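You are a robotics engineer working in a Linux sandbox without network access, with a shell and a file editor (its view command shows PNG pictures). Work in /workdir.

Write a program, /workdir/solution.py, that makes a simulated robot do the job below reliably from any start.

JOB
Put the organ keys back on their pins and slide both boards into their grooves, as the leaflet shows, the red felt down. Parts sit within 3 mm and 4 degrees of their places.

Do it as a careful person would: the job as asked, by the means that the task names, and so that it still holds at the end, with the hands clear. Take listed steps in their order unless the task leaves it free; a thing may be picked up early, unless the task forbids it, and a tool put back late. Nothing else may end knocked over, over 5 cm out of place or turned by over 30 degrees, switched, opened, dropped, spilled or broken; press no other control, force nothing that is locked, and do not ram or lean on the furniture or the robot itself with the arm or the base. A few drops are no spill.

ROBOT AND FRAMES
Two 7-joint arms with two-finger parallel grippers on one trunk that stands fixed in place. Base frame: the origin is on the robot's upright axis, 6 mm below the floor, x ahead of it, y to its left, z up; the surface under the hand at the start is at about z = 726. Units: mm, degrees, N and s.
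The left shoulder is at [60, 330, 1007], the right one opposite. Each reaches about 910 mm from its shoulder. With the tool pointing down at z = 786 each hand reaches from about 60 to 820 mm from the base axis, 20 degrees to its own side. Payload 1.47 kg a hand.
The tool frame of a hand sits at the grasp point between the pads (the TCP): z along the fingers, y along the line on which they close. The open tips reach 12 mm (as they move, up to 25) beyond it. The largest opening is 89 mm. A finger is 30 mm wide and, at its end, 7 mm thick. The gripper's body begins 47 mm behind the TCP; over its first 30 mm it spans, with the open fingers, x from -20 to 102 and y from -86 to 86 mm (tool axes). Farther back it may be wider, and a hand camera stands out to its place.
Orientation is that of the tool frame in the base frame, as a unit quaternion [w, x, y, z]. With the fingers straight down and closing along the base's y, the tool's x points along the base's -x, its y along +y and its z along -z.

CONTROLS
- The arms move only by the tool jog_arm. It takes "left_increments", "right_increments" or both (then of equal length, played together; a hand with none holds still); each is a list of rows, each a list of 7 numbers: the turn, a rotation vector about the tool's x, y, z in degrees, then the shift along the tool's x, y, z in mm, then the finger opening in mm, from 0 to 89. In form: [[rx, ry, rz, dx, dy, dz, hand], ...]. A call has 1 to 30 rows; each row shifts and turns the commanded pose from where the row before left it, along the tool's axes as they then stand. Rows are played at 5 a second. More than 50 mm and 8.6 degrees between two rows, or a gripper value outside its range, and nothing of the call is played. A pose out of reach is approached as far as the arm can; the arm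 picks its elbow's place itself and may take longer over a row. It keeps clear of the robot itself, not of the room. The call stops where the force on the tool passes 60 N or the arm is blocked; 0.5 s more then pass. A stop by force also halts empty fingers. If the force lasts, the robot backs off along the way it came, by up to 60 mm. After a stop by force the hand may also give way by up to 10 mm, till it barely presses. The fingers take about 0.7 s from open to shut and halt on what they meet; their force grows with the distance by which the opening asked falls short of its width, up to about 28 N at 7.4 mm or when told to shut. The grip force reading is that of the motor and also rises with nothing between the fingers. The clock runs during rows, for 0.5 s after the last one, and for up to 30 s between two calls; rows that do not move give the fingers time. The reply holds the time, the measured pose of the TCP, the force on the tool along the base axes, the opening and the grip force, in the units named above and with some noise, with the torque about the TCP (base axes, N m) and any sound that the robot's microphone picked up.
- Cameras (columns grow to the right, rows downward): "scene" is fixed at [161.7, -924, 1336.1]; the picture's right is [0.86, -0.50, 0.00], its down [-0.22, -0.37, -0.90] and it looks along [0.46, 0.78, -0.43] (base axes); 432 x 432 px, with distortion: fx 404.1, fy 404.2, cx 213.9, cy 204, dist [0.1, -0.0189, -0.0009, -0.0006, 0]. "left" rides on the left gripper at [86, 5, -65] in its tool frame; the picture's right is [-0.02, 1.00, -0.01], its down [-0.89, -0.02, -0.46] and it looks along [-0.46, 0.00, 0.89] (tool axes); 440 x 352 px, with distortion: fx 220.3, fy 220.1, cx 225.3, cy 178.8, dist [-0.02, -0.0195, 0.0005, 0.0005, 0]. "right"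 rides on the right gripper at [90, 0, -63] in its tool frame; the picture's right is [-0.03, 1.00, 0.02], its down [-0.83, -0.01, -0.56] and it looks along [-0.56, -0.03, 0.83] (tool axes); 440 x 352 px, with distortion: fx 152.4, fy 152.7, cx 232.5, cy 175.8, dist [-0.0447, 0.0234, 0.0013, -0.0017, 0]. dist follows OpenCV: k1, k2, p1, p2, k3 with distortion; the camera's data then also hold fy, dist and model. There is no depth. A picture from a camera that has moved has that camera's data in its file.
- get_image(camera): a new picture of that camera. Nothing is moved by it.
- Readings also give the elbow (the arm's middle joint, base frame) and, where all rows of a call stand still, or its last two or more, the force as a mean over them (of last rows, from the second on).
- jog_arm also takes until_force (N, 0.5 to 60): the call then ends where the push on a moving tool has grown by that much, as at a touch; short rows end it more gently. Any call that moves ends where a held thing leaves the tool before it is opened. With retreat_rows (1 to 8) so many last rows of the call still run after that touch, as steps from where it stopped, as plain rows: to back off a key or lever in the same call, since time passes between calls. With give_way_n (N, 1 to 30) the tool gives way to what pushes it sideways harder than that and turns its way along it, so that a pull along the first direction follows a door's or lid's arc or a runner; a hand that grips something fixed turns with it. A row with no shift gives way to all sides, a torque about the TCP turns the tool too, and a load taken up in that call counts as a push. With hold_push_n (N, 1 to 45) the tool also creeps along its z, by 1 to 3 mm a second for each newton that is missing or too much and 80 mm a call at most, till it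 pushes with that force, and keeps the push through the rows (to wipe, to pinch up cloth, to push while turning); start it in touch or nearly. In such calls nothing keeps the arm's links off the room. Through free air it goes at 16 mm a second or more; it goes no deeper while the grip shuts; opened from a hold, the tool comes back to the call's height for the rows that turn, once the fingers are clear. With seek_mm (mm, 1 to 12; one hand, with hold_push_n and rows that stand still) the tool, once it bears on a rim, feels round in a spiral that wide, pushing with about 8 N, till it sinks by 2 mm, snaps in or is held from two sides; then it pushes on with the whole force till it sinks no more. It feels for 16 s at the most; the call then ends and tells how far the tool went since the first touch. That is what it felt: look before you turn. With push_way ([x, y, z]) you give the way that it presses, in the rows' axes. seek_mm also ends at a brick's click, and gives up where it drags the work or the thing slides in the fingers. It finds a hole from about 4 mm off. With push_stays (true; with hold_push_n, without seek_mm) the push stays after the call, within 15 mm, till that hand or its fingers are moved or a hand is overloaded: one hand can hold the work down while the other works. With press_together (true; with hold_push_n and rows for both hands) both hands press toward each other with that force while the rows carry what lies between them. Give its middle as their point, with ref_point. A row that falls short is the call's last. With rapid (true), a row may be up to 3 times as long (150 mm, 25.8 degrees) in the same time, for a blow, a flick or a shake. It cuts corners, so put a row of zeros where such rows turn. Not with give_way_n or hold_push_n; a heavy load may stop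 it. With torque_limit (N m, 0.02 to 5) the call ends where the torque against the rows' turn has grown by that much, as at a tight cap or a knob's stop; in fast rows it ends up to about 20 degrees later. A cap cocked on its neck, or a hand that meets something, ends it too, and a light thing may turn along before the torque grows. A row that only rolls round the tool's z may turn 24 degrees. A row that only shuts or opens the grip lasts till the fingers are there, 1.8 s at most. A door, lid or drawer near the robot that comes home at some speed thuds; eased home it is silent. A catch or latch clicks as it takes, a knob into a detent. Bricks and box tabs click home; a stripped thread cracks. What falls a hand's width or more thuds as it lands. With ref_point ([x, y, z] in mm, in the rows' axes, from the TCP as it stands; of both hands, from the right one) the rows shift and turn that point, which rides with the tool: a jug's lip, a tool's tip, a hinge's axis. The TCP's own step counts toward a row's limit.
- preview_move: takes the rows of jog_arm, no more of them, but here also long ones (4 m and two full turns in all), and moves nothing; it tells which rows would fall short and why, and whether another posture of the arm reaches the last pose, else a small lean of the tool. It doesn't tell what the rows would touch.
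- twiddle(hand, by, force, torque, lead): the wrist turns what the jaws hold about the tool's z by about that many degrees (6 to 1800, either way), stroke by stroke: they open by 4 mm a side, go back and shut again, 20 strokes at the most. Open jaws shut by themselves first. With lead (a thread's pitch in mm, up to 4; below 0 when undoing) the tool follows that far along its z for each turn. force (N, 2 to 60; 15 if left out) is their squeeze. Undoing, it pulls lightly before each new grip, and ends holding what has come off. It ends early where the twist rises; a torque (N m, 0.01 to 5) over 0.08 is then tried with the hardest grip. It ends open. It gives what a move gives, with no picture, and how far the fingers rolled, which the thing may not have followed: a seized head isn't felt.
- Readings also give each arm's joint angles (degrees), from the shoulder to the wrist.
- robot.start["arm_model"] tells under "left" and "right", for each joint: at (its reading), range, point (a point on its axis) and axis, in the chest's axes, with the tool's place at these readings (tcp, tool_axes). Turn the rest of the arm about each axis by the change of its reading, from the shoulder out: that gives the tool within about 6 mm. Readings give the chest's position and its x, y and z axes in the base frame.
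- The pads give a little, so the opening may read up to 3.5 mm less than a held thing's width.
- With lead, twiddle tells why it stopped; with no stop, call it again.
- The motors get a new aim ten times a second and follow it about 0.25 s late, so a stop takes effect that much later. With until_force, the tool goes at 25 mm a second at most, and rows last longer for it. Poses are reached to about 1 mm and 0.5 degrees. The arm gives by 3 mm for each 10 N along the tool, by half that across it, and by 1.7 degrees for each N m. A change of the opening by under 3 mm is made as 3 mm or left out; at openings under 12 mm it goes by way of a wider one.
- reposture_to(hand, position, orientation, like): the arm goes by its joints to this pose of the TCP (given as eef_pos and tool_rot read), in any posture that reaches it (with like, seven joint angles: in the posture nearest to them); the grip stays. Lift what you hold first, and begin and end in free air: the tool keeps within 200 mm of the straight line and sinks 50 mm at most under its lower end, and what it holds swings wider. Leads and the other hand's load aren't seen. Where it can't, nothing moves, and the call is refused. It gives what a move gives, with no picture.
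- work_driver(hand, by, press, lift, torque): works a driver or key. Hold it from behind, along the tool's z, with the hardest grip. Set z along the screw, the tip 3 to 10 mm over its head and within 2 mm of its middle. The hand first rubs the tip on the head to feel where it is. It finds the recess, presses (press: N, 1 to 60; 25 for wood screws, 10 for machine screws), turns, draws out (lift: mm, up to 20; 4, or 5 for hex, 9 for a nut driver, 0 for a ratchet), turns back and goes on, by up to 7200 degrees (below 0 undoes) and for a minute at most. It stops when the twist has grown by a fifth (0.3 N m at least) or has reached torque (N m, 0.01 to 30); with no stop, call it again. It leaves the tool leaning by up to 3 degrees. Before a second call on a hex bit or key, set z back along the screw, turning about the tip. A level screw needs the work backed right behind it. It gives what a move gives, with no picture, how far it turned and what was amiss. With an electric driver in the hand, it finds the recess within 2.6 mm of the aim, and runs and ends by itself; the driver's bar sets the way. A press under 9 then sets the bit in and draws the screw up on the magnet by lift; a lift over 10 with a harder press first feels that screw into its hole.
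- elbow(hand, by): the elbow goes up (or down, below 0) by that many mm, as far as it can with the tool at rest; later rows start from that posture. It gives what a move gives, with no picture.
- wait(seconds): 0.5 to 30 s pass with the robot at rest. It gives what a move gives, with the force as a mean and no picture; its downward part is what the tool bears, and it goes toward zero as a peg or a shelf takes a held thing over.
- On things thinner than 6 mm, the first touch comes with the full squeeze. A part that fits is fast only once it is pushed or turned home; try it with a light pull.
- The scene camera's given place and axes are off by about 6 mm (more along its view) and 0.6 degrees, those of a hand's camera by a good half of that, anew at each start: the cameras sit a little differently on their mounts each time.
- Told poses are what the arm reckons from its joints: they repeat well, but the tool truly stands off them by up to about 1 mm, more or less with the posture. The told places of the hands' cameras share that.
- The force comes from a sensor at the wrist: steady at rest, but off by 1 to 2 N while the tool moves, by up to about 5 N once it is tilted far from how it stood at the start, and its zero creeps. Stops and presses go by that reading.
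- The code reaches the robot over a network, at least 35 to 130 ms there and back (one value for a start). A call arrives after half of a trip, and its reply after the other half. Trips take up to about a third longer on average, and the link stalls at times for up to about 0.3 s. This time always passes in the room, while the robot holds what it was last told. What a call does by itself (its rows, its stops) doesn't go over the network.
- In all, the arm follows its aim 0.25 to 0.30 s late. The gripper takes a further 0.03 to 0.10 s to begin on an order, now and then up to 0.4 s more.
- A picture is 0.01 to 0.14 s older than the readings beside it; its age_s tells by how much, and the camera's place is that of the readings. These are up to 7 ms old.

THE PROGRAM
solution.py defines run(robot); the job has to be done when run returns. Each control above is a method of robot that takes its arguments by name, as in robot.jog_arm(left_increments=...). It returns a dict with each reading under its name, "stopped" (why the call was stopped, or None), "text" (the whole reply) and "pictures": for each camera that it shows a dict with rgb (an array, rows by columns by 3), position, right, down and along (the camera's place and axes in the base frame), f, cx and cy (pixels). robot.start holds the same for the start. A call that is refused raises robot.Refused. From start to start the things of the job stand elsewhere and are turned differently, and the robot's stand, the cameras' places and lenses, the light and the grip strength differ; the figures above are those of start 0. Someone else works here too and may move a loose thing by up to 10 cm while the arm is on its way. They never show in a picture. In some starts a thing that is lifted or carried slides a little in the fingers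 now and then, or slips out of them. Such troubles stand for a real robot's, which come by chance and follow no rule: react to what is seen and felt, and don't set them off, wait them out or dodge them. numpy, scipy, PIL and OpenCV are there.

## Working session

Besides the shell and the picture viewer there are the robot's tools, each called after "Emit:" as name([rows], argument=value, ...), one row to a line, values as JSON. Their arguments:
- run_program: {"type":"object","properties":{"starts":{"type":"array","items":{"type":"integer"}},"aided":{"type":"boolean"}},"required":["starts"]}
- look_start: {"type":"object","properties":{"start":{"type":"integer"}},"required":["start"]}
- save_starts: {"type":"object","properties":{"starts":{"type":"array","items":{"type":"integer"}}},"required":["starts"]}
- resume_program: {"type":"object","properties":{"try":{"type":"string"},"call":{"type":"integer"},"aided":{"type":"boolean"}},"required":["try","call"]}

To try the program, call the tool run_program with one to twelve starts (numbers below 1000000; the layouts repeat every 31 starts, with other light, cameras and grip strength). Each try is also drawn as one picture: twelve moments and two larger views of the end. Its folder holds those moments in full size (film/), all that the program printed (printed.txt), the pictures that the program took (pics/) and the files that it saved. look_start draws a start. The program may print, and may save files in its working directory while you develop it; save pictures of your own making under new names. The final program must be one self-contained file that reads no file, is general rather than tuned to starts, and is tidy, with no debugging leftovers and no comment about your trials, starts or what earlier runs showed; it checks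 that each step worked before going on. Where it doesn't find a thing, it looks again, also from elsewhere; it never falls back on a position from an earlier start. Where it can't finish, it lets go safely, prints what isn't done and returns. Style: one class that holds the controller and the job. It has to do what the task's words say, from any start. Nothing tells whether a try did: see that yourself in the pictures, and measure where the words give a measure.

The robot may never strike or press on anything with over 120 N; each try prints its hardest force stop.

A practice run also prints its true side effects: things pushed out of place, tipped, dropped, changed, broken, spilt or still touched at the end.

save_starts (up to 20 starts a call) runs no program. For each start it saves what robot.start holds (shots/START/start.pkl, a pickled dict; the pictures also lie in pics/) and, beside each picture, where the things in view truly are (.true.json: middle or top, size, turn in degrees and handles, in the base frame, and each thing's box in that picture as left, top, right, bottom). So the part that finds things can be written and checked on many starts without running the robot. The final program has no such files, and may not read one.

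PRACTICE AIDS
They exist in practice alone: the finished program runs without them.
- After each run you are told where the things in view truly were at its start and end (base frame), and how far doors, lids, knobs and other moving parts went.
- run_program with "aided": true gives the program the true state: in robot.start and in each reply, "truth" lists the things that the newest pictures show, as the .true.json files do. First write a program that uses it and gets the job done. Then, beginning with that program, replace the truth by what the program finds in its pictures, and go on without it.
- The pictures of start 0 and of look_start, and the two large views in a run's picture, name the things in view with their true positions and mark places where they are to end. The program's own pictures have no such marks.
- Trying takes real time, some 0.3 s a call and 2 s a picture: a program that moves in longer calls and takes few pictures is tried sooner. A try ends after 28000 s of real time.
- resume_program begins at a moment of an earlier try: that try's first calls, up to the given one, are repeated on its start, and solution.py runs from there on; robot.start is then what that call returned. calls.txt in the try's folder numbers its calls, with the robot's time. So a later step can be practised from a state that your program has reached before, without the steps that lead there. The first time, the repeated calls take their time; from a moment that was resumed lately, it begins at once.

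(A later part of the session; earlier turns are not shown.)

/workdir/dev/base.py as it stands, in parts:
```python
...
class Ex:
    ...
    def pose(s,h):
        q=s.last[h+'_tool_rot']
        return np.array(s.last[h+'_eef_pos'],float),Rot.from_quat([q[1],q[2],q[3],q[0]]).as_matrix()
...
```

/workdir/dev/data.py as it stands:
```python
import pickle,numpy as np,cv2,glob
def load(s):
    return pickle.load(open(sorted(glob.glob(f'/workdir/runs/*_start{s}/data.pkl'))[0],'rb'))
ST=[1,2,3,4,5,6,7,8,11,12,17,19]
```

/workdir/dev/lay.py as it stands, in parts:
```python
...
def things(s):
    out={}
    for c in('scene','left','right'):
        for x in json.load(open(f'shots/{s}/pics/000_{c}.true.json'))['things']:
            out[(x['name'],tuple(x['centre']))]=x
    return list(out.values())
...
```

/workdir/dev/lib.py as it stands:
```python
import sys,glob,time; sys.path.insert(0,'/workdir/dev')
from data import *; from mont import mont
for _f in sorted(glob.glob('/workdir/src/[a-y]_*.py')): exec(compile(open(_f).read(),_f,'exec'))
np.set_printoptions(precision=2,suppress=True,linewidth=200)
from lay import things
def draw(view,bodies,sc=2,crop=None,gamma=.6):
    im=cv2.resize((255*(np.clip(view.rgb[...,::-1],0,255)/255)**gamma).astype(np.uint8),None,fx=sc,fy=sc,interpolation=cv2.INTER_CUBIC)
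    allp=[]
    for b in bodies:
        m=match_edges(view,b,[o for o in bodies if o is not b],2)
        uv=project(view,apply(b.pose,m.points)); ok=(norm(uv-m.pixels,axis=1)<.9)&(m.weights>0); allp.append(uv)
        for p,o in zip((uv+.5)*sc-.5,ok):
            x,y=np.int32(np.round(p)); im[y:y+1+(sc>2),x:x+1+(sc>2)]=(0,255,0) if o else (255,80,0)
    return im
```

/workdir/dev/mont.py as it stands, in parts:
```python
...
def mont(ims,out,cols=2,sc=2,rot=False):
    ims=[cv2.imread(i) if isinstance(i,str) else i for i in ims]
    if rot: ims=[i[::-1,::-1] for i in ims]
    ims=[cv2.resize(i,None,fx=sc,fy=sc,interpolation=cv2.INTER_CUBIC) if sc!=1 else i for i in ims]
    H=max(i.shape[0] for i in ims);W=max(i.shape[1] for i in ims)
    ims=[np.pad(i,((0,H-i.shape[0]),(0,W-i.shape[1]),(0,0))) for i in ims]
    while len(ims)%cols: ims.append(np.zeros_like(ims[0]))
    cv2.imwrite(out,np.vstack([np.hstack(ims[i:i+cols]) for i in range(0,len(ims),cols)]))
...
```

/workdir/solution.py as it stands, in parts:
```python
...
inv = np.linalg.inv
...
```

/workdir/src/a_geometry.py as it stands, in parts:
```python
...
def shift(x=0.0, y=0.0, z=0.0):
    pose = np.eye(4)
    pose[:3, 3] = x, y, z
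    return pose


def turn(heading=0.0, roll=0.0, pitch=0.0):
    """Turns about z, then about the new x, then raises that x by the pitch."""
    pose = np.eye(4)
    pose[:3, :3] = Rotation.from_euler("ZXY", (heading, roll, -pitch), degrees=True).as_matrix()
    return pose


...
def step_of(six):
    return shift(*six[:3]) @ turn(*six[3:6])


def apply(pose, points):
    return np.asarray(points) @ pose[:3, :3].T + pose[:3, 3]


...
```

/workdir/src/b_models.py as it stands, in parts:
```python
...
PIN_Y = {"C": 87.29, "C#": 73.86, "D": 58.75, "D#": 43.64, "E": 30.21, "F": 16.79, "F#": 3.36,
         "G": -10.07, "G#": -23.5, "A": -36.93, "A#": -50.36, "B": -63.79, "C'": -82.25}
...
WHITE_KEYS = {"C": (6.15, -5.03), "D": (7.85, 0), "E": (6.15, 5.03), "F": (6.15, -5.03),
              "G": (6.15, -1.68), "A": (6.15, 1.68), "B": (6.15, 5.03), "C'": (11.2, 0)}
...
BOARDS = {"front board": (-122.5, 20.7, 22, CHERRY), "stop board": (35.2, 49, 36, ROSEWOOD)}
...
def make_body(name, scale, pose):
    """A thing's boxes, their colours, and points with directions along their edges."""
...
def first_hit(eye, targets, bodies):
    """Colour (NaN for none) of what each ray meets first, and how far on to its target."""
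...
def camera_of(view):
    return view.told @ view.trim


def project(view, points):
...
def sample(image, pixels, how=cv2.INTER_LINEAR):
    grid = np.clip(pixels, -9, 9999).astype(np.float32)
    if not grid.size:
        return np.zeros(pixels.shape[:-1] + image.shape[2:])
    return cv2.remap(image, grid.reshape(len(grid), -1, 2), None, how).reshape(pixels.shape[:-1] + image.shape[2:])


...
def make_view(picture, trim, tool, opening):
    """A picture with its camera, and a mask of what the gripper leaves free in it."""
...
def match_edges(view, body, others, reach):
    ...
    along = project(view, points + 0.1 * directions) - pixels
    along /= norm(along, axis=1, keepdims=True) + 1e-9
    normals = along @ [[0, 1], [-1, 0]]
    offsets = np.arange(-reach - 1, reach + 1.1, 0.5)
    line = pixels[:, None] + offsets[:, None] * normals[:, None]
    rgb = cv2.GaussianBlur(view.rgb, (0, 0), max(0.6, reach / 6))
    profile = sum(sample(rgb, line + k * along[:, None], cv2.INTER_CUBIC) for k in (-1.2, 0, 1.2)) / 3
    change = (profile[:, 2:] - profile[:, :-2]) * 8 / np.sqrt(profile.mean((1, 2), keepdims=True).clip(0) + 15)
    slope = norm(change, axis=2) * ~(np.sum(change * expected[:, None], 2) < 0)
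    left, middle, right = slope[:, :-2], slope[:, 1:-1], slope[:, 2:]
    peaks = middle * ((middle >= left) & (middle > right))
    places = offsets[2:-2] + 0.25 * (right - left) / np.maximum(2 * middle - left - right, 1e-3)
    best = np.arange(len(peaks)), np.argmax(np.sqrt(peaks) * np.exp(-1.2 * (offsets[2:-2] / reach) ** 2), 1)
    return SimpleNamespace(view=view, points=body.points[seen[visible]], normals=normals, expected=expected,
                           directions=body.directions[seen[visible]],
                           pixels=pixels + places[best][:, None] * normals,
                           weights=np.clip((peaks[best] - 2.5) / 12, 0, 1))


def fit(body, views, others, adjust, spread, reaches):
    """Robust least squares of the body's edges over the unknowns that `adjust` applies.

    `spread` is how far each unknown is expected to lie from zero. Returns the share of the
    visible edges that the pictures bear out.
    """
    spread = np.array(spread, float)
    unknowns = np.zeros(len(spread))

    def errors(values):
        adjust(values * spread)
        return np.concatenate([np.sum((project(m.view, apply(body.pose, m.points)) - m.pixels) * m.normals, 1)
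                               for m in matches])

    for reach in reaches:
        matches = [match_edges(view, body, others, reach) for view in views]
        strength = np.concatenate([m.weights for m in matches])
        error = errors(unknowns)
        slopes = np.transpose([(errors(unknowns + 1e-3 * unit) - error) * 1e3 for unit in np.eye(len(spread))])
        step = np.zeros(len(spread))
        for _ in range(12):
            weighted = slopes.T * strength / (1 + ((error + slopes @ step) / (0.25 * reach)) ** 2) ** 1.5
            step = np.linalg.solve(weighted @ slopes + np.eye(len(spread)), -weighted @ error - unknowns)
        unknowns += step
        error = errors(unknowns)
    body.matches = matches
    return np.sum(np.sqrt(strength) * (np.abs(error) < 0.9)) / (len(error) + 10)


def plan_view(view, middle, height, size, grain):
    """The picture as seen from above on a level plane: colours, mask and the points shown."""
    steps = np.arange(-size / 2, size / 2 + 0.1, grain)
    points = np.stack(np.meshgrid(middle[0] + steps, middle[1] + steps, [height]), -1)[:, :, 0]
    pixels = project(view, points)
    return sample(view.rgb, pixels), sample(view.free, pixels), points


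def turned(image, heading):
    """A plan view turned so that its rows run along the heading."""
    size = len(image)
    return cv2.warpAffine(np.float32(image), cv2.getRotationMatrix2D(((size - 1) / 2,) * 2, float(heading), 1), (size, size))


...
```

View /workdir/tmp/a.png

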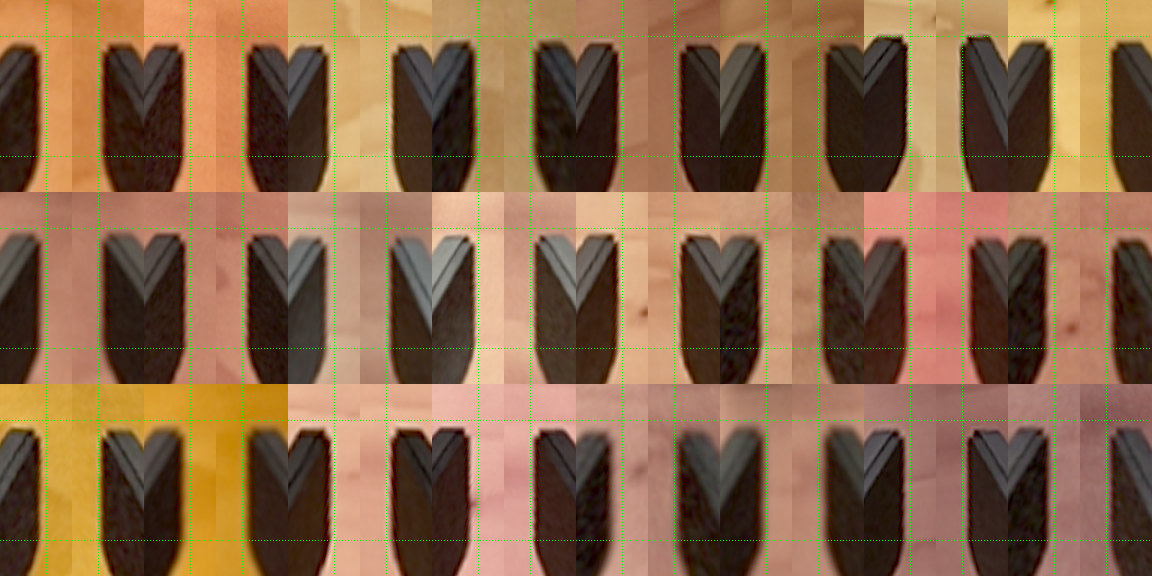

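```bash
cd /workdir && cat > src/c_parts.py <<'E'


def spot_holes(view, height, scale):
    """Poses of keys that would explain pairs of dark holes in a bright, even strip."""
    colours, free, points = plan_view(view, camera_of(view)[:2, 3], height, 560, 1)
    grey = colours.mean(2)
    smooth = cv2.GaussianBlur(grey, (0, 0), 1.7)
    xx, yy, xy = (cv2.Sobel(smooth, -1, *order, scale=0.25) for order in ((2, 0), (0, 2), (1, 1)))
    dip = ((xx + yy) / 2 - np.hypot((xx - yy) / 2, xy)) / (cv2.dilate(smooth, np.ones((9, 9))) + 60) * (free > 0.9)
    rows, columns = np.nonzero((dip > 0.003) & (dip == cv2.dilate(dip, np.ones((7, 7)))))
    spots = np.c_[columns, rows]
    spacing = (PIN_X[1] - PIN_X[0]) * scale
    found = []
    for i, j in np.argwhere(np.triu(np.abs(norm(spots[:, None] - spots, axis=2) - spacing) < 4)):
        way = spots[j] - spots[i]
        strip = sample(grey, spots[i] + np.linspace(0.13, 0.87, 15)[:, None] * way)
        beyond = sample(grey, spots[i] + np.array([[-0.12], [1.12]]) * way)
        depth = min(strip.min(), beyond.min()) - max(grey[rows[i], columns[i]], grey[rows[j], columns[j]])
        score = (depth - 0.5 * np.ptp(strip)) / (strip.mean() + 60)
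        if score > 0.03:
            middle = (points[rows[i], columns[i]] + points[rows[j], columns[j]]) / 2
            found.append((score, shift(*middle) @ turn(np.degrees(np.arctan2(way[1], way[0])))))
    return sorted(found, key=lambda match: -match[0])
E
cat >> dev/lib.py <<'E'
import pickle
def setup(s):
    cal=pickle.load(open('/workdir/tmp/cal.pkl','rb'));d=load(s)
    V=[make_view(p,cal[s,p['hand']][0],p['tool'],p['opening']) for p in d['views']]
    k=(cal[s,'left'][2]+cal[s,'right'][2])/2; F=cal[s,'left'][1].copy();F[2,3]=(F[2,3]+cal[s,'right'][1][2,3])/2
    return V,make_body('frame',k,F),k
E
cat > tmp/t5.py <<'E'
import sys; sys.path.insert(0,'dev')
from lib import *
for s in ST:
    V,F,k=setup(s);T=[t for t in things(s) if 'organ' in t['name']]
    M=np.array([np.array(t['centre'][:2])+k*(83.3-(6.7 if t['name'][0]=='w' else 32.35))*np.array([np.cos(np.radians(t['yaw']+90)),np.sin(np.radians(t['yaw']+90))]) for t in T])
    n=np.zeros(len(T),int);best=np.zeros(len(T));fp=[];t0=time.time()
    for i in (5,6,7,8,14,15,16,17):
        for sc,P in spot_holes(V[i],F.pose[2,3]+6+16*k,k):
            dd=norm(M-P[:2,3],axis=1)
            if dd.min()<5: n[dd.argmin()]+=1;best[dd.argmin()]=max(best[dd.argmin()],sc)
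            else: fp.append(sc)
    print(s,n,round(best.min(),2),len(fp),np.sort(fp)[::-1][:5],round(time.time()-t0,1))
E
python3 tmp/t5.py
```

```text
1 [4 4 2 2 2 2 3 4 2 3 4 4 2] 0.46 57 [0.45 0.44 0.21 0.17 0.17] 0.8
2 [3 4 4 2 4 1 4 4 4 2 4 0 4] 0.0 98 [0.6  0.58 0.58 0.56 0.53] 0.8
3 [0 3 2 3 0 2 3 4 2 4 2 2 3] 0.0 58 [0.59 0.57 0.57 0.54 0.49] 0.5
4 [2 3 3 3 1 3 3 4 3 3 3 2 3] 0.5 77 [0.7  0.67 0.59 0.5  0.27] 0.6
5 [0 3 4 2 2 0 4 2 4 2 2 0 4] 0.0 32 [0.59 0.52 0.49 0.48 0.48] 0.4
6 [1 4 2 2 0 1 4 4 1 2 1 2 2] 0.0 72 [0.57 0.5  0.49 0.48 0.47] 0.7
7 [4 4 3 2 0 1 2 4 3 3 2 4 2] 0.0 88 [0.7  0.51 0.42 0.2  0.18] 0.9
8 [2 2 1 4 0 2 4 2 3 2 3 4 3] 0.0 72 [0.53 0.47 0.4  0.25 0.24] 0.8
11 [4 3 2 4 4 3 2 4 2 3 2 3 4] 0.34 62 [0.58 0.2  0.19 0.14 0.14] 0.7
12 [0 3 4 3 0 0 4 3 3 4 4 3 4] 0.0 144 [0.7  0.7  0.67 0.63 0.63] 0.7
17 [0 2 2 4 0 2 4 4 2 3 1 0 2] 0.0 51 [0.39 0.37 0.36 0.36 0.35] 0.5
19 [2 4 1 2 3 1 4 2 3 2 4 0 2] 0.0 59 [0.64 0.57 0.48 0.15 0.13] 0.7
```

```bash
cd /workdir && cat > tmp/t6.py <<'E'
import sys; sys.path.insert(0,'dev')
from lib import *
ims=[]
for s in 5,12:
    V,F,k=setup(s);T=[t for t in things(s) if 'organ' in t['name']]
    M=np.array([np.array(t['centre'][:2])+k*(83.3-(6.7 if t['name'][0]=='w' else 32.35))*np.array([np.cos(np.radians(t['yaw']+90)),np.sin(np.radians(t['yaw']+90))]) for t in T])
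    z=F.pose[2,3]+6+16*k
    for i in (5,7,14):
        im=V[i].rgb[...,::-1].astype(np.uint8).copy()
        for sc,P in spot_holes(V[i],z,k):
            a,b=np.int32(project(V[i],apply(P,[(-30,0,0),(30,0,0)]))); cv2.line(im,a,b,(0,255,0) if sc>.3 else (255,0,0))
        for u in np.int32(project(V[i],np.c_[M,np.full(len(M),z)])): cv2.circle(im,u,3,(0,0,255))
        ims.append(im[:270])
mont(ims,'tmp/a.png',3,1)
E
python3 tmp/t6.py
```

```text
(no output)
```

View /workdir/tmp/a.png

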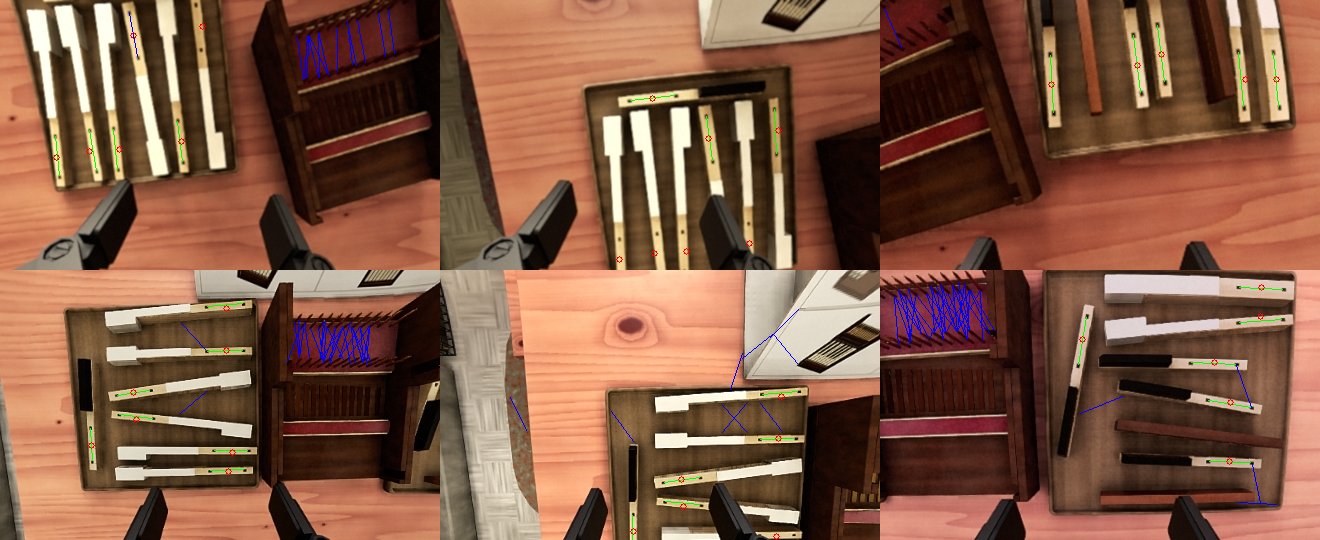

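```bash
cd /workdir && python3 - <<'E'
s=open('src/b_models.py').read()
s=s.replace("return np.sum(np.sqrt(strength) * (np.abs(error) < 0.9)) / (len(error) + 10)","return np.sum(np.sqrt(strength) / (1 + (error / 0.8) ** 2) ** 2) / (len(error) + 10)")
s=s.replace('''def plan_view(''','''def fit_pose(body, views, others, spread, reaches=(4, 3, 2)):
    """Fits the pose about the body's middle; `spread` is for x, y, z, heading, roll and pitch."""
    middle = shift(*(body.low + body.high) / 2)
    start = body.pose @ middle

    def adjust(values):
        body.pose = start @ step_of(values) @ inv(middle)

    return fit(body, views, others, adjust, spread, reaches)


def plan_view(''')
open('src/b_models.py','w').write(s)
E
sed -i 's/if score > 0.03:/if score > 0.15:/' src/c_parts.py
cat >> dev/lib.py <<'E'
def truthposes(s,k,T=None):
    import json
    if T is None:
        T=json.load(open(f'/workdir/shots/{s}/pics/000_scene.true.json'))['things']
    K=[t for t in T if 'organ' in t['name']]
    if len(K)!=13: return None
    out={}
    for n,t in zip(PIN_Y,K):
        out[n]=shift(*t['centre'][:2],t['foot_top_z'][0])@turn(t['yaw']+90)@shift(-k*(6.7 if n in WHITE_KEYS else 32.35),-k*WHITE_KEYS.get(n,(0,0))[1])
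    return out
E
cat > tmp/t7.py <<'E'
import sys; sys.path.insert(0,'dev')
from lib import *
SH=["C#","C","D","E","G","A","C'"]
for s in ST:
    V,F,k=setup(s);t0=time.time();z=F.pose[2,3]+6
    W=[V[i] for i in (5,6,7,8,14,15,16,17)]
    C=sorted([c for v in W for c in spot_holes(v,z+16*k,k)],key=lambda c:-c[0]);done=[];out=[]
    for sc,P in C:
        if any(norm(P[:3,3]-q)<8 for q in done): continue
        done.append(P[:3,3]);R=[]
        for d in 0,180:
            pose=P@turn(d)@shift(-83.3*k,0,-16*k)
            b=make_body('D',k,pose)
            vs=sorted(W,key=lambda v:-sample(v.free,project(v,apply(pose,b.points))).mean()**2/norm(camera_of(v)[:3,3]-pose[:3,3]))[:2]
            r=[]
            for n in SH:
                b=make_body(n,k,pose);r.append(fit_pose(b,vs,[F],[2,2,.3,2,.1,.1],(3,2)))
            R.append(r)
        R=np.array(R);d=R.max(1).argmax();o=np.argsort(-R[d])
        out.append(f"{SH[o[0]]}{R[d,o[0]]*100:.0f}/{SH[o[1]]}{R[d,o[1]]*100:.0f}/{R[1-d].max()*100:.0f}")
    print(s,' '.join(out),round(time.time()-t0,1),truthposes(s,k) is not None)
E
python3 tmp/t7.py
```

```text
1 C#49/A33/30 C#60/A35/31 E68/A53/44 C#50/C34/27 E74/A58/29 C'61/D29/27 D70/G52/23 C#52/G34/27 C71/A57/31 G64/E55/29 C79/C#64/32 C#55/D32/29 A74/G57/26 A15/E14/8 C#18/C'18/6 C#16/C'10/6 A15/G15/6 C'19/E16/7 E14/C#13/6 4.8 True
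2 C70/G52/29 G71/E58/26 E75/A61/32 D68/A52/23 A66/E50/30 C57/A45/26 C#53/G34/31 C#54/E37/29 C#56/G40/30 C'62/E44/19 E68/C55/26 C#57/C33/30 C#59/C39/27 C#20/D19/7 C#12/C'10/5 C#16/C11/6 C'25/C#16/4 4.4 True
3 G72/C60/29 E74/A54/37 C70/E55/31 D78/A55/31 E62/A47/23 C#35/D19/21 A76/E57/33 C77/G59/42 C#12/C'11/9 C#31/C20/20 C'69/D33/17 C#40/C20/23 C#48/A26/21 C#52/C26/32 3.0 True
4 C68/G53/24 D75/G55/20 A70/D58/25 G63/A52/22 C74/G59/25 E75/A56/33 C#43/C'23/21 E72/A59/24 C#44/A31/18 C'66/D31/15 C#54/D31/21 C#52/D39/23 C#38/E25/19 C#20/C'16/6 C'17/C#13/7 C'18/C#13/6 4.0 True
5 C#61/C36/33 C'64/D25/22 E60/A50/28 C#51/E33/26 C#54/D28/24 C#64/A32/29 C#44/C'30/18 G60/D51/27 C61/G49/36 C67/A54/27 E58/G45/27 A58/G44/24 D67/G51/21 C#10/C'7/7 3.4 True
6 C#48/D39/28 C#49/D39/32 G69/E56/28 D74/G52/28 E65/C53/41 A74/G56/38 E73/A55/36 C'61/E40/38 C65/G51/28 C63/G52/29 C#52/A27/30 C#51/E32/38 C#54/A26/30 G11/D10/9 C#17/C'16/13 C'18/C#16/11 3.9 True
7 D14/C#13/10 A70/G55/28 C61/C#49/32 D82/A57/29 C#54/A39/31 G72/C61/28 C68/G57/33 E65/G50/31 E66/C54/30 C#53/A32/24 C#54/G33/38 C'55/E38/21 C#52/D37/28 C#53/D34/35 C#19/D16/9 C11/C'11/6 C'16/C#15/7 C15/E14/12 4.2 True
8 C#51/C32/30 C#51/D39/27 E69/G57/31 G56/E47/24 A65/C53/40 E78/A61/33 D69/A53/23 C#55/C'29/28 C66/E53/30 C#56/C37/35 C60/G47/20 C'65/E49/23 C#56/D37/32 C'22/C#17/11 C#15/G12/11 D14/C#14/13 C'23/C#18/7 4.3 True
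11 C65/G57/28 D68/A49/25 G68/A59/23 E79/A65/32 A69/E56/29 C#57/E35/26 C82/G67/33 C#50/G29/27 C#38/G35/25 E63/G51/25 C'61/C48/19 C#46/D34/25 C#48/D25/23 C#16/E10/7 C'15/C#13/5 3.7 True
12 E68/G54/31 D15/E15/14 C#50/D33/29 C#56/A38/29 C'53/D30/20 E76/A63/35 D77/G55/19 C#51/G34/31 C#60/E45/25 C#53/E38/26 C75/E57/38 G74/D61/37 A80/E65/52 C74/G62/39 C#12/C11/7 C#18/C'12/8 C#21/D17/17 C#20/A9/17 C#19/D10/13 C#14/D12/13 C#21/C11/12 C#15/C'14/10 C#24/D18/16 C'13/D13/13 D18/C#17/17 D20/C#18/17 C#24/C16/7 C#14/C13/5 C#20/C'15/9 C#23/C23/12 C#16/C12/15 C#16/C12/13 9.1 True
17 G61/E48/23 C58/G49/26 E58/C'51/26 D62/G50/22 C#38/C32/25 C59/G48/25 A61/G54/27 C#39/G34/29 C#43/D28/27 E65/C'51/46 C'63/E40/45 C#46/E24/28 A14/E12/6 C#17/C'13/7 3.4 True
19 C#50/G42/34 C69/E57/53 E71/A53/34 G62/D52/41 D75/A45/39 C62/G51/26 A69/G57/37 C'59/D34/32 C#54/G33/31 E69/C52/34 C#59/C38/27 C#52/A26/30 C#57/E32/29 A13/D12/9 3.3 True
```

```bash
cd /workdir && cat >> src/c_parts.py <<'E'


def spot_bars(view, height, length, width, known):
    """Poses of the strips of this size that stand out most from their surroundings."""
    eye = camera_of(view)[:3, 3]
    colours, free, points = plan_view(view, eye, height, 540, 2.5)
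    unexplained = np.isinf(first_hit(eye, points.reshape(-1, 3), known)[1]).reshape(free.shape)
    logs = np.log(colours + 15)
    layers = np.dstack([2 * logs - 1.4 * logs.mean(2, keepdims=True), free * unexplained])
    piece, aside, beyond = round(length / 10), round(width / 5 + 1.3), round(length / 5)
    found = []
    for heading in np.arange(0, 180, 2.5):
        image = turned(layers, heading)
        strip, end = cv2.blur(image, (piece, 3)), cv2.blur(image, (3, 3))[..., :3]
        sides = sum(np.log(0.03 + np.minimum(norm(strip[..., :3] - np.roll(strip[..., :3], k, 0), axis=2), 0.6))
                    for k in (aside, -aside)) / 2 + 3 * strip[..., 3]
        ends = np.log(0.05 + np.minimum(norm(np.roll(end, 2, 1) - np.roll(end, -2, 1), axis=2), 0.6))
        pieces = [round(k * piece) for k in (-1.5, -0.5, 0.5, 1.5)]
        scores = (sum(np.roll(sides, k, 1) for k in pieces) + sum(np.roll(ends, k, 1) for k in (beyond, -beyond)) / 2
                  - 3 * norm(np.roll(strip, pieces[0], 1) - np.roll(strip, pieces[-1], 1), axis=2))
        _, score, _, (column, row) = cv2.minMaxLoc(scores)
        found.append((score, shift(*turned(points, heading)[row, column]) @ turn(heading)))
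    best = []
    for _, pose in sorted(found, key=lambda match: -match[0]):
        if all(norm(apply(pose, (0, 0, 0)) - apply(other, (0, 0, 0))) > 8 for other in best):
            best.append(pose)
    return best[:5]
E
cat > tmp/t8.py <<'E'
import sys; sys.path.insert(0,'dev')
from lib import *
for s in ST:
    V,F,k=setup(s);t0=time.time();z=F.pose[2,3]+6
    W=[V[i] for i in (5,6,7,8,14,15,16,17)]
    known=[F]+[make_body(n,k,p) for n,p in truthposes(s,k).items()]
    C=[(v,P) for v in W for P in spot_bars(v,z+29*k,205*k,12*k,known)];t1=time.time()
    for n in BOARDS:
        t=[t for t in things(s) if n in t['name']][0];R=[]
        for i,(v,P) in enumerate(C):
            h=BOARDS[n][2]*k;eye=camera_of(v)[:3,3];pose=P.copy();pose[:3,3]=eye+(P[:3,3]-eye)*(z+h-eye[2])/(P[2,3]-eye[2])-[0,0,h]
            b=make_body(n,k,pose)
            vs=sorted(W,key=lambda v:-sample(v.free,project(v,apply(pose,b.points))).mean()**2/norm(camera_of(v)[:3,3]-pose[:3,3]))[:3]
            r=fit_pose(b,vs,known,[4,3,.3,2,.1,.1],(4,3,2));R.append((r,norm(b.pose[:2,3]-t['centre'][:2]),i%5))
        R.sort(reverse=True)
        print(s,n[0],'true',[(round(r*100),round(float(e),1),i) for r,e,i in R if e<4][:2],sum(e<4 for r,e,i in R),'false',[(round(r*100),round(e)) for r,e,i in R if e>=4][:3],round(t1-t0),round(time.time()-t1))
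E
python3 tmp/t8.py
```

```text
1 f true [(59, 0.7, 0), (59, 0.7, 0)] 2 false [(57, 668), (53, 10), (40, 648)] 4 1
1 s true [] 0 false [(43, 291), (40, 11), (38, 13)] 4 2
2 f true [] 0 false [(32, 568), (30, 11), (30, 11)] 4 1
2 s true [] 0 false [(36, 495), (30, 415), (29, 127)] 4 3
3 f true [(87, 1.3, 2), (86, 1.3, 0)] 2 false [(41, 494), (38, 499), (34, 507)] 4 1
3 s true [(51, 2.1, 0)] 1 false [(37, 15), (32, 40), (30, 630)] 4 3
4 f true [(70, 0.8, 0), (69, 0.7, 0)] 2 false [(38, 686), (31, 732), (31, 552)] 4 1
4 s true [(57, 2.7, 0)] 1 false [(41, 34), (39, 9), (32, 547)] 4 2
5 f true [(65, 0.7, 2)] 1 false [(29, 136), (29, 549), (29, 228)] 4 1
5 s true [] 0 false [(42, 556), (39, 557), (38, 556)] 4 2
6 f true [(59, 0.6, 0)] 1 false [(31, 500), (27, 337), (27, 524)] 4 1
6 s true [] 0 false [(34, 190), (33, 85), (31, 577)] 4 2
7 f true [(72, 0.8, 0), (72, 0.9, 0)] 2 false [(42, 505), (34, 504), (34, 534)] 4 1
7 s true [(73, 1.5, 0), (73, 1.5, 1)] 3 false [(63, 9), (62, 25), (53, 55)] 4 2
8 f true [(62, 1.5, 1), (62, 1.5, 2)] 2 false [(34, 82), (34, 71), (33, 71)] 4 1
8 s true [] 0 false [(42, 68), (38, 80), (27, 13)] 4 2
11 f true [(58, 1.3, 1), (58, 1.5, 3)] 3 false [(55, 5), (37, 76), (35, 628)] 4 1
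11 s true [] 0 false [(29, 698), (28, 84), (27, 145)] 4 2
12 f true [] 0 false [(50, 89), (45, 94), (37, 247)] 4 1
12 s true [(54, 1.6, 1)] 1 false [(50, 7), (35, 582), (34, 658)] 4 3
17 f true [(60, 0.6, 0), (60, 0.6, 0)] 2 false [(37, 586), (36, 583), (28, 630)] 4 1
17 s true [(51, 0.4, 0), (23, 2.5, 3)] 2 false [(39, 32), (38, 34), (31, 210)] 4 2
19 f true [(68, 1.2, 0), (68, 1.2, 0)] 3 false [(60, 10), (42, 23), (32, 438)] 4 1
19 s true [(70, 1.1, 3)] 1 false [(33, 43), (31, 43), (31, 632)] 4 2
```

```bash
cd /workdir && cat > tmp/t9.py <<'E'
import sys; sys.path.insert(0,'dev')
from lib import *
ims=[]
for s in ST:
    V,F,k=setup(s);z=F.pose[2,3]+6
    W=[V[i] for i in (5,6,7,8,14,15,16,17)]
    t=[t for t in things(s) if 'stop' in t['name']][0];pose=shift(*t['centre'][:2],z)@turn(t['yaw']);b=make_body('stop board',k,pose)
    v=sorted(W,key=lambda v:-sample(v.free,project(v,apply(pose,b.points))).mean()**2/norm(camera_of(v)[:3,3]-pose[:3,3]))[0]
    g=np.stack(np.meshgrid(np.arange(-160,160),np.arange(-55,55),[30]),-1)[:,:,0]*k
    c=sample(v.rgb,project(v,apply(pose,g)),cv2.INTER_CUBIC).clip(0,255)
    cb=cv2.GaussianBlur(c,(0,0),1.5);red=np.log((cb[...,0]+10)/(cb[...,1]+10))
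    print(s,c[52:58,100:220].mean((0,1)).round(),np.median(c.reshape(-1,3),0).round(),end=' | ')
    ims.append((255*(c/255)**.6).astype(np.uint8)[...,::-1]);ims.append(cv2.cvtColor(np.uint8((red*280).clip(0,255)),cv2.COLOR_GRAY2BGR))
mont(ims,'tmp/a.png',4,1)
E
python3 tmp/t9.py
```

```text
1 [108.  57.  30.] [105.  62.  28.] | 2 [68. 36. 27.] [56. 35. 21.] | 3 [55. 16.  4.] [70. 37. 13.] | 4 [58. 28. 26.] [97. 64. 49.] | 5 [93. 50. 30.] [64. 39. 20.] | 6 [123.  66.  50.] [93. 62. 41.] | 7 [121.  73.  30.] [108.  70.  33.] | 8 [73. 41. 19.] [71. 50. 26.] | 11 [75. 38. 18.] [69. 44. 19.] | 12 [94. 46. 34.] [94. 61. 45.] | 17 [93. 60. 46.] [167. 145. 125.] | 19 [58. 27. 11.] [55. 35. 18.] | 
```

View /workdir/tmp/a.png

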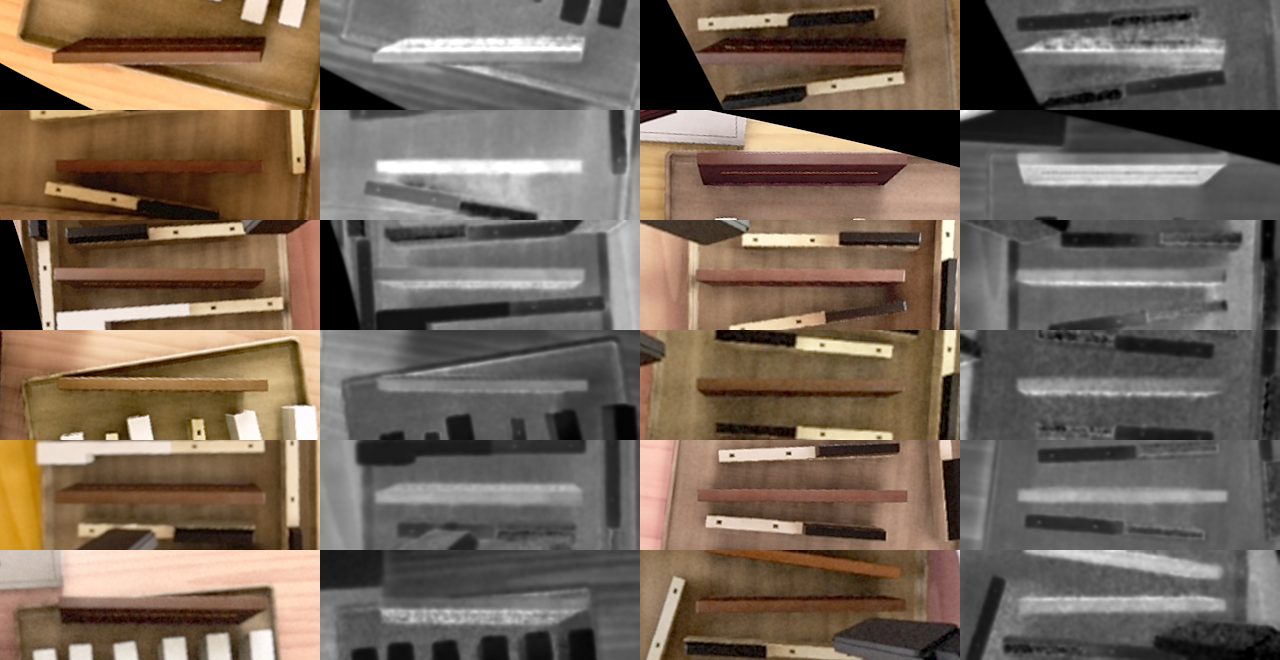

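```bash
cd /workdir && python3 - <<'E'
s=open('src/c_parts.py').read()
s=s[:s.index('def spot_bars')]+'''def spot_bars(views, height, length, known):
    """Poses of the strips of this length that stand out most, apart from the known things."""
    middle = np.mean([camera_of(view)[:3, 3] for view in views], 0)
    total, count = 0, 0
    for view in views:
        colours, free, points = plan_view(view, middle, height, 700, 2.5)
        eye, logs = camera_of(view)[:3, 3], np.log(colours + 10)
        unexplained = first_hit(eye, points.reshape(-1, 3), known)[1].reshape(free.shape) > 2
        weight = cv2.erode(free * unexplained, np.ones((3, 3))) * ((eye[2] - height) / norm(points - eye, axis=2)) ** 4
        total = total + weight[..., None] * np.dstack([logs[..., 0] - logs[..., 1], logs.mean(2)])
        count = count + weight
    shown = np.minimum(count / 0.1, 1)
    layers = np.dstack([total * (shown / (count + 1e-6))[..., None], shown])
    piece, found = round(length / 15), []
    for heading in np.arange(0, 180, 2):
        strip = cv2.blur(turned(layers, heading), (piece, 3))
        colour = strip[..., :2] / (strip[..., 2:] + 1e-6)
        contrast = 0
        for k in 6, -6:
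            excess, sure = colour - np.roll(colour, k, 0), np.minimum(2 * np.roll(strip[..., 2], k, 0), 1)
            standing = np.clip(np.maximum(excess[..., 0], 0.12 * np.abs(excess[..., 1])), 0, 0.3)
            contrast = contrast + np.log(0.02 + strip[..., 2] * (sure * standing + (1 - sure) * 0.04))
        scores = sum(np.roll(contrast, round(k * piece), 1) for k in np.arange(-2.5, 3))
        places = turned(points, heading)
        for _ in range(2):
            _, score, _, (column, row) = cv2.minMaxLoc(scores)
            found.append((score, shift(*places[row, column]) @ turn(heading)))
            scores[max(row - 4, 0):row + 5] = -np.inf
    best = []
    for _, pose in sorted(found, key=lambda match: -match[0]):
        if all(np.any(np.abs((inv(other) @ pose)[:2, 3]) > (70, 12)) for other in best):
            best.append(pose)
    return best[:4]
'''
open('src/c_parts.py','w').write(s)
s=open('src/b_models.py').read()
s=s.replace('''    slope = norm(change, axis=2) * ~''','''    slope = norm(2 * change - change.mean(2, keepdims=True), axis=2) * ~''')
s=s.replace("(peaks[best] - 2.5) / 12","(peaks[best] - 3) / 13")
open('src/b_models.py','w').write(s)
E
cat > tmp/t8.py <<'E'
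import sys; sys.path.insert(0,'dev')
from lib import *
for s in ST:
    V,F,k=setup(s);t0=time.time();z=F.pose[2,3]+6
    W=[V[i] for i in (5,6,7,8,14,15,16,17)]
    known=[F]+[make_body(n,k,p) for n,p in truthposes(s,k).items()]
    C=[P for w in (W[:4],W[4:]) for P in spot_bars(w,z+11,205*k,known)];t1=time.time()
    for n in BOARDS:
        t=[t for t in things(s) if n in t['name']][0];R=[];TP=shift(*t['centre'])@turn(t['yaw'])
        for i,P in enumerate(C):
          for dx in(-10,0,10):
            pose=P@shift(dx,0,-11)
            b=make_body(n,k,pose)
            vs=sorted(W,key=lambda v:-sample(v.free,project(v,apply(pose,b.points))).mean()**2/norm(camera_of(v)[:3,3]-pose[:3,3]))[:3]
            r=fit_pose(b,vs,known,[4,3,.3,2,.1,.1],(5,3,2));R.append((r,norm(b.pose[:2,3]-t['centre'][:2]),i%4,(inv(TP)@P)[:2,3].round()))
        R.sort(key=lambda r:-r[0])
        print(s,n[0],'true',[(round(r*100),round(float(e),1),i,o.tolist()) for r,e,i,o in R if e<4][:1],sum(r[1]<4 for r in R),'false',[(round(r*100),round(e)) for r,e,i,o in R if e>=4][:3],round(t1-t0),round(time.time()-t1))
E
python3 tmp/t8.py
```

```text
1 f true [(60, 0.6, 0, [1.0, -0.0])] 1 false [(57, 668), (56, 14), (52, 13)] 2 1
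1 s true [(68, 1.3, 0, [-1.0, -0.0])] 1 false [(55, 10), (55, 7), (34, 17)] 2 1
2 f true [(79, 0.7, 0, [-10.0, 2.0])] 1 false [(67, 9), (61, 21), (32, 572)] 2 1
2 s true [(65, 1.1, 0, [0.0, 0.0])] 2 false [(50, 10), (26, 568), (25, 559)] 2 1
3 f true [(84, 1.3, 0, [7.0, -4.0])] 2 false [(67, 19), (52, 491), (39, 603)] 2 1
3 s true [(41, 0.5, 0, [-3.0, 2.0])] 1 false [(42, 6), (39, 13), (25, 213)] 2 1
4 f true [(63, 0.8, 0, [-2.0, 3.0])] 2 false [(61, 543), (61, 543), (54, 12)] 2 1
4 s true [(58, 2.7, 0, [8.0, -4.0])] 2 false [(45, 21), (33, 555), (32, 543)] 2 1
5 f true [(66, 0.8, 0, [-6.0, 0.0])] 1 false [(56, 7), (52, 16), (29, 596)] 2 1
5 s true [(58, 0.6, 1, [1.0, 2.0])] 1 false [(48, 5), (47, 10), (36, 128)] 2 1
6 f true [(57, 0.6, 0, [-8.0, 4.0])] 1 false [(50, 10), (49, 19), (39, 525)] 2 1
6 s true [(68, 0.6, 1, [-6.0, 3.0])] 1 false [(60, 14), (58, 6), (35, 900)] 2 2
7 f true [(75, 0.7, 0, [-4.0, 1.0])] 2 false [(69, 15), (41, 505), (39, 498)] 2 1
7 s true [(74, 1.5, 0, [1.0, 0.0])] 1 false [(65, 6), (63, 10), (36, 505)] 2 2
8 f true [(61, 1.7, 1, [-5.0, 0.0])] 2 false [(53, 13), (39, 81), (38, 81)] 2 1
8 s true [(69, 0.3, 0, [-5.0, 2.0])] 2 false [(59, 15), (37, 80), (37, 80)] 2 2
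11 f true [(57, 1.4, 0, [1.0, 0.0])] 1 false [(50, 12), (49, 10), (35, 76)] 2 1
11 s true [(53, 1.3, 1, [-0.0, 1.0])] 1 false [(46, 12), (44, 10), (32, 702)] 2 2
12 f true [(66, 1.2, 0, [-0.0, -2.0])] 2 false [(58, 6), (52, 90), (52, 89)] 2 1
12 s true [(56, 2.1, 1, [-3.0, 2.0])] 2 false [(51, 7), (36, 83), (34, 89)] 2 2
17 f true [(58, 0.8, 0, [9.0, -1.0])] 1 false [(52, 10), (50, 21), (37, 586)] 2 1
17 s true [(51, 0.2, 0, [1.0, -2.0])] 2 false [(40, 8), (32, 581), (29, 584)] 2 2
19 f true [(72, 1.1, 0, [-3.0, -0.0])] 2 false [(64, 13), (35, 44), (34, 44)] 2 1
19 s true [(71, 1.1, 1, [3.0, -2.0])] 2 false [(63, 14), (40, 590), (39, 597)] 2 2
```

```bash
cd /workdir && cat > tmp/t10.py <<'E'
import sys; sys.path.insert(0,'dev')
from lib import *
ims=[]
for s in ST:
    V,F,k=setup(s);z=F.pose[2,3]
    g=np.stack(np.meshgrid(np.arange(1020,200,-3),np.arange(650,-650,-3),[z],indexing='ij'),-1)[:,:,0]
    tot=0;cnt=1e-9
    for v in V:
        uv=project(v,g);e=camera_of(v)[:3,3];w=sample(v.free,uv)*((e[2]-z)/norm(g-e,axis=2))**20
        tot=tot+sample(v.rgb,uv)*w[...,None];cnt=cnt+w
    im=(255*(tot/cnt[...,None]/255)**.7).astype(np.uint8)[...,::-1].copy()
    P=lambda x,y:(int((650-y)/3),int((1020-x)/3))
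    x,y=F.pose[:2,3]
    cv2.line(im,P(x-235,y-125),P(x-235,y+125),(255,0,0),2);cv2.line(im,P(300,-650),P(300,650),(0,255,0));cv2.line(im,P(x+210,y-250),P(x+210,y+250),(0,0,255))
    cv2.putText(im,str(s),(5,20),0,.6,(255,255,255));ims.append(im)
mont(ims,'tmp/a.png',3,1)
E
python3 tmp/t10.py
```

```text
(no output)
```

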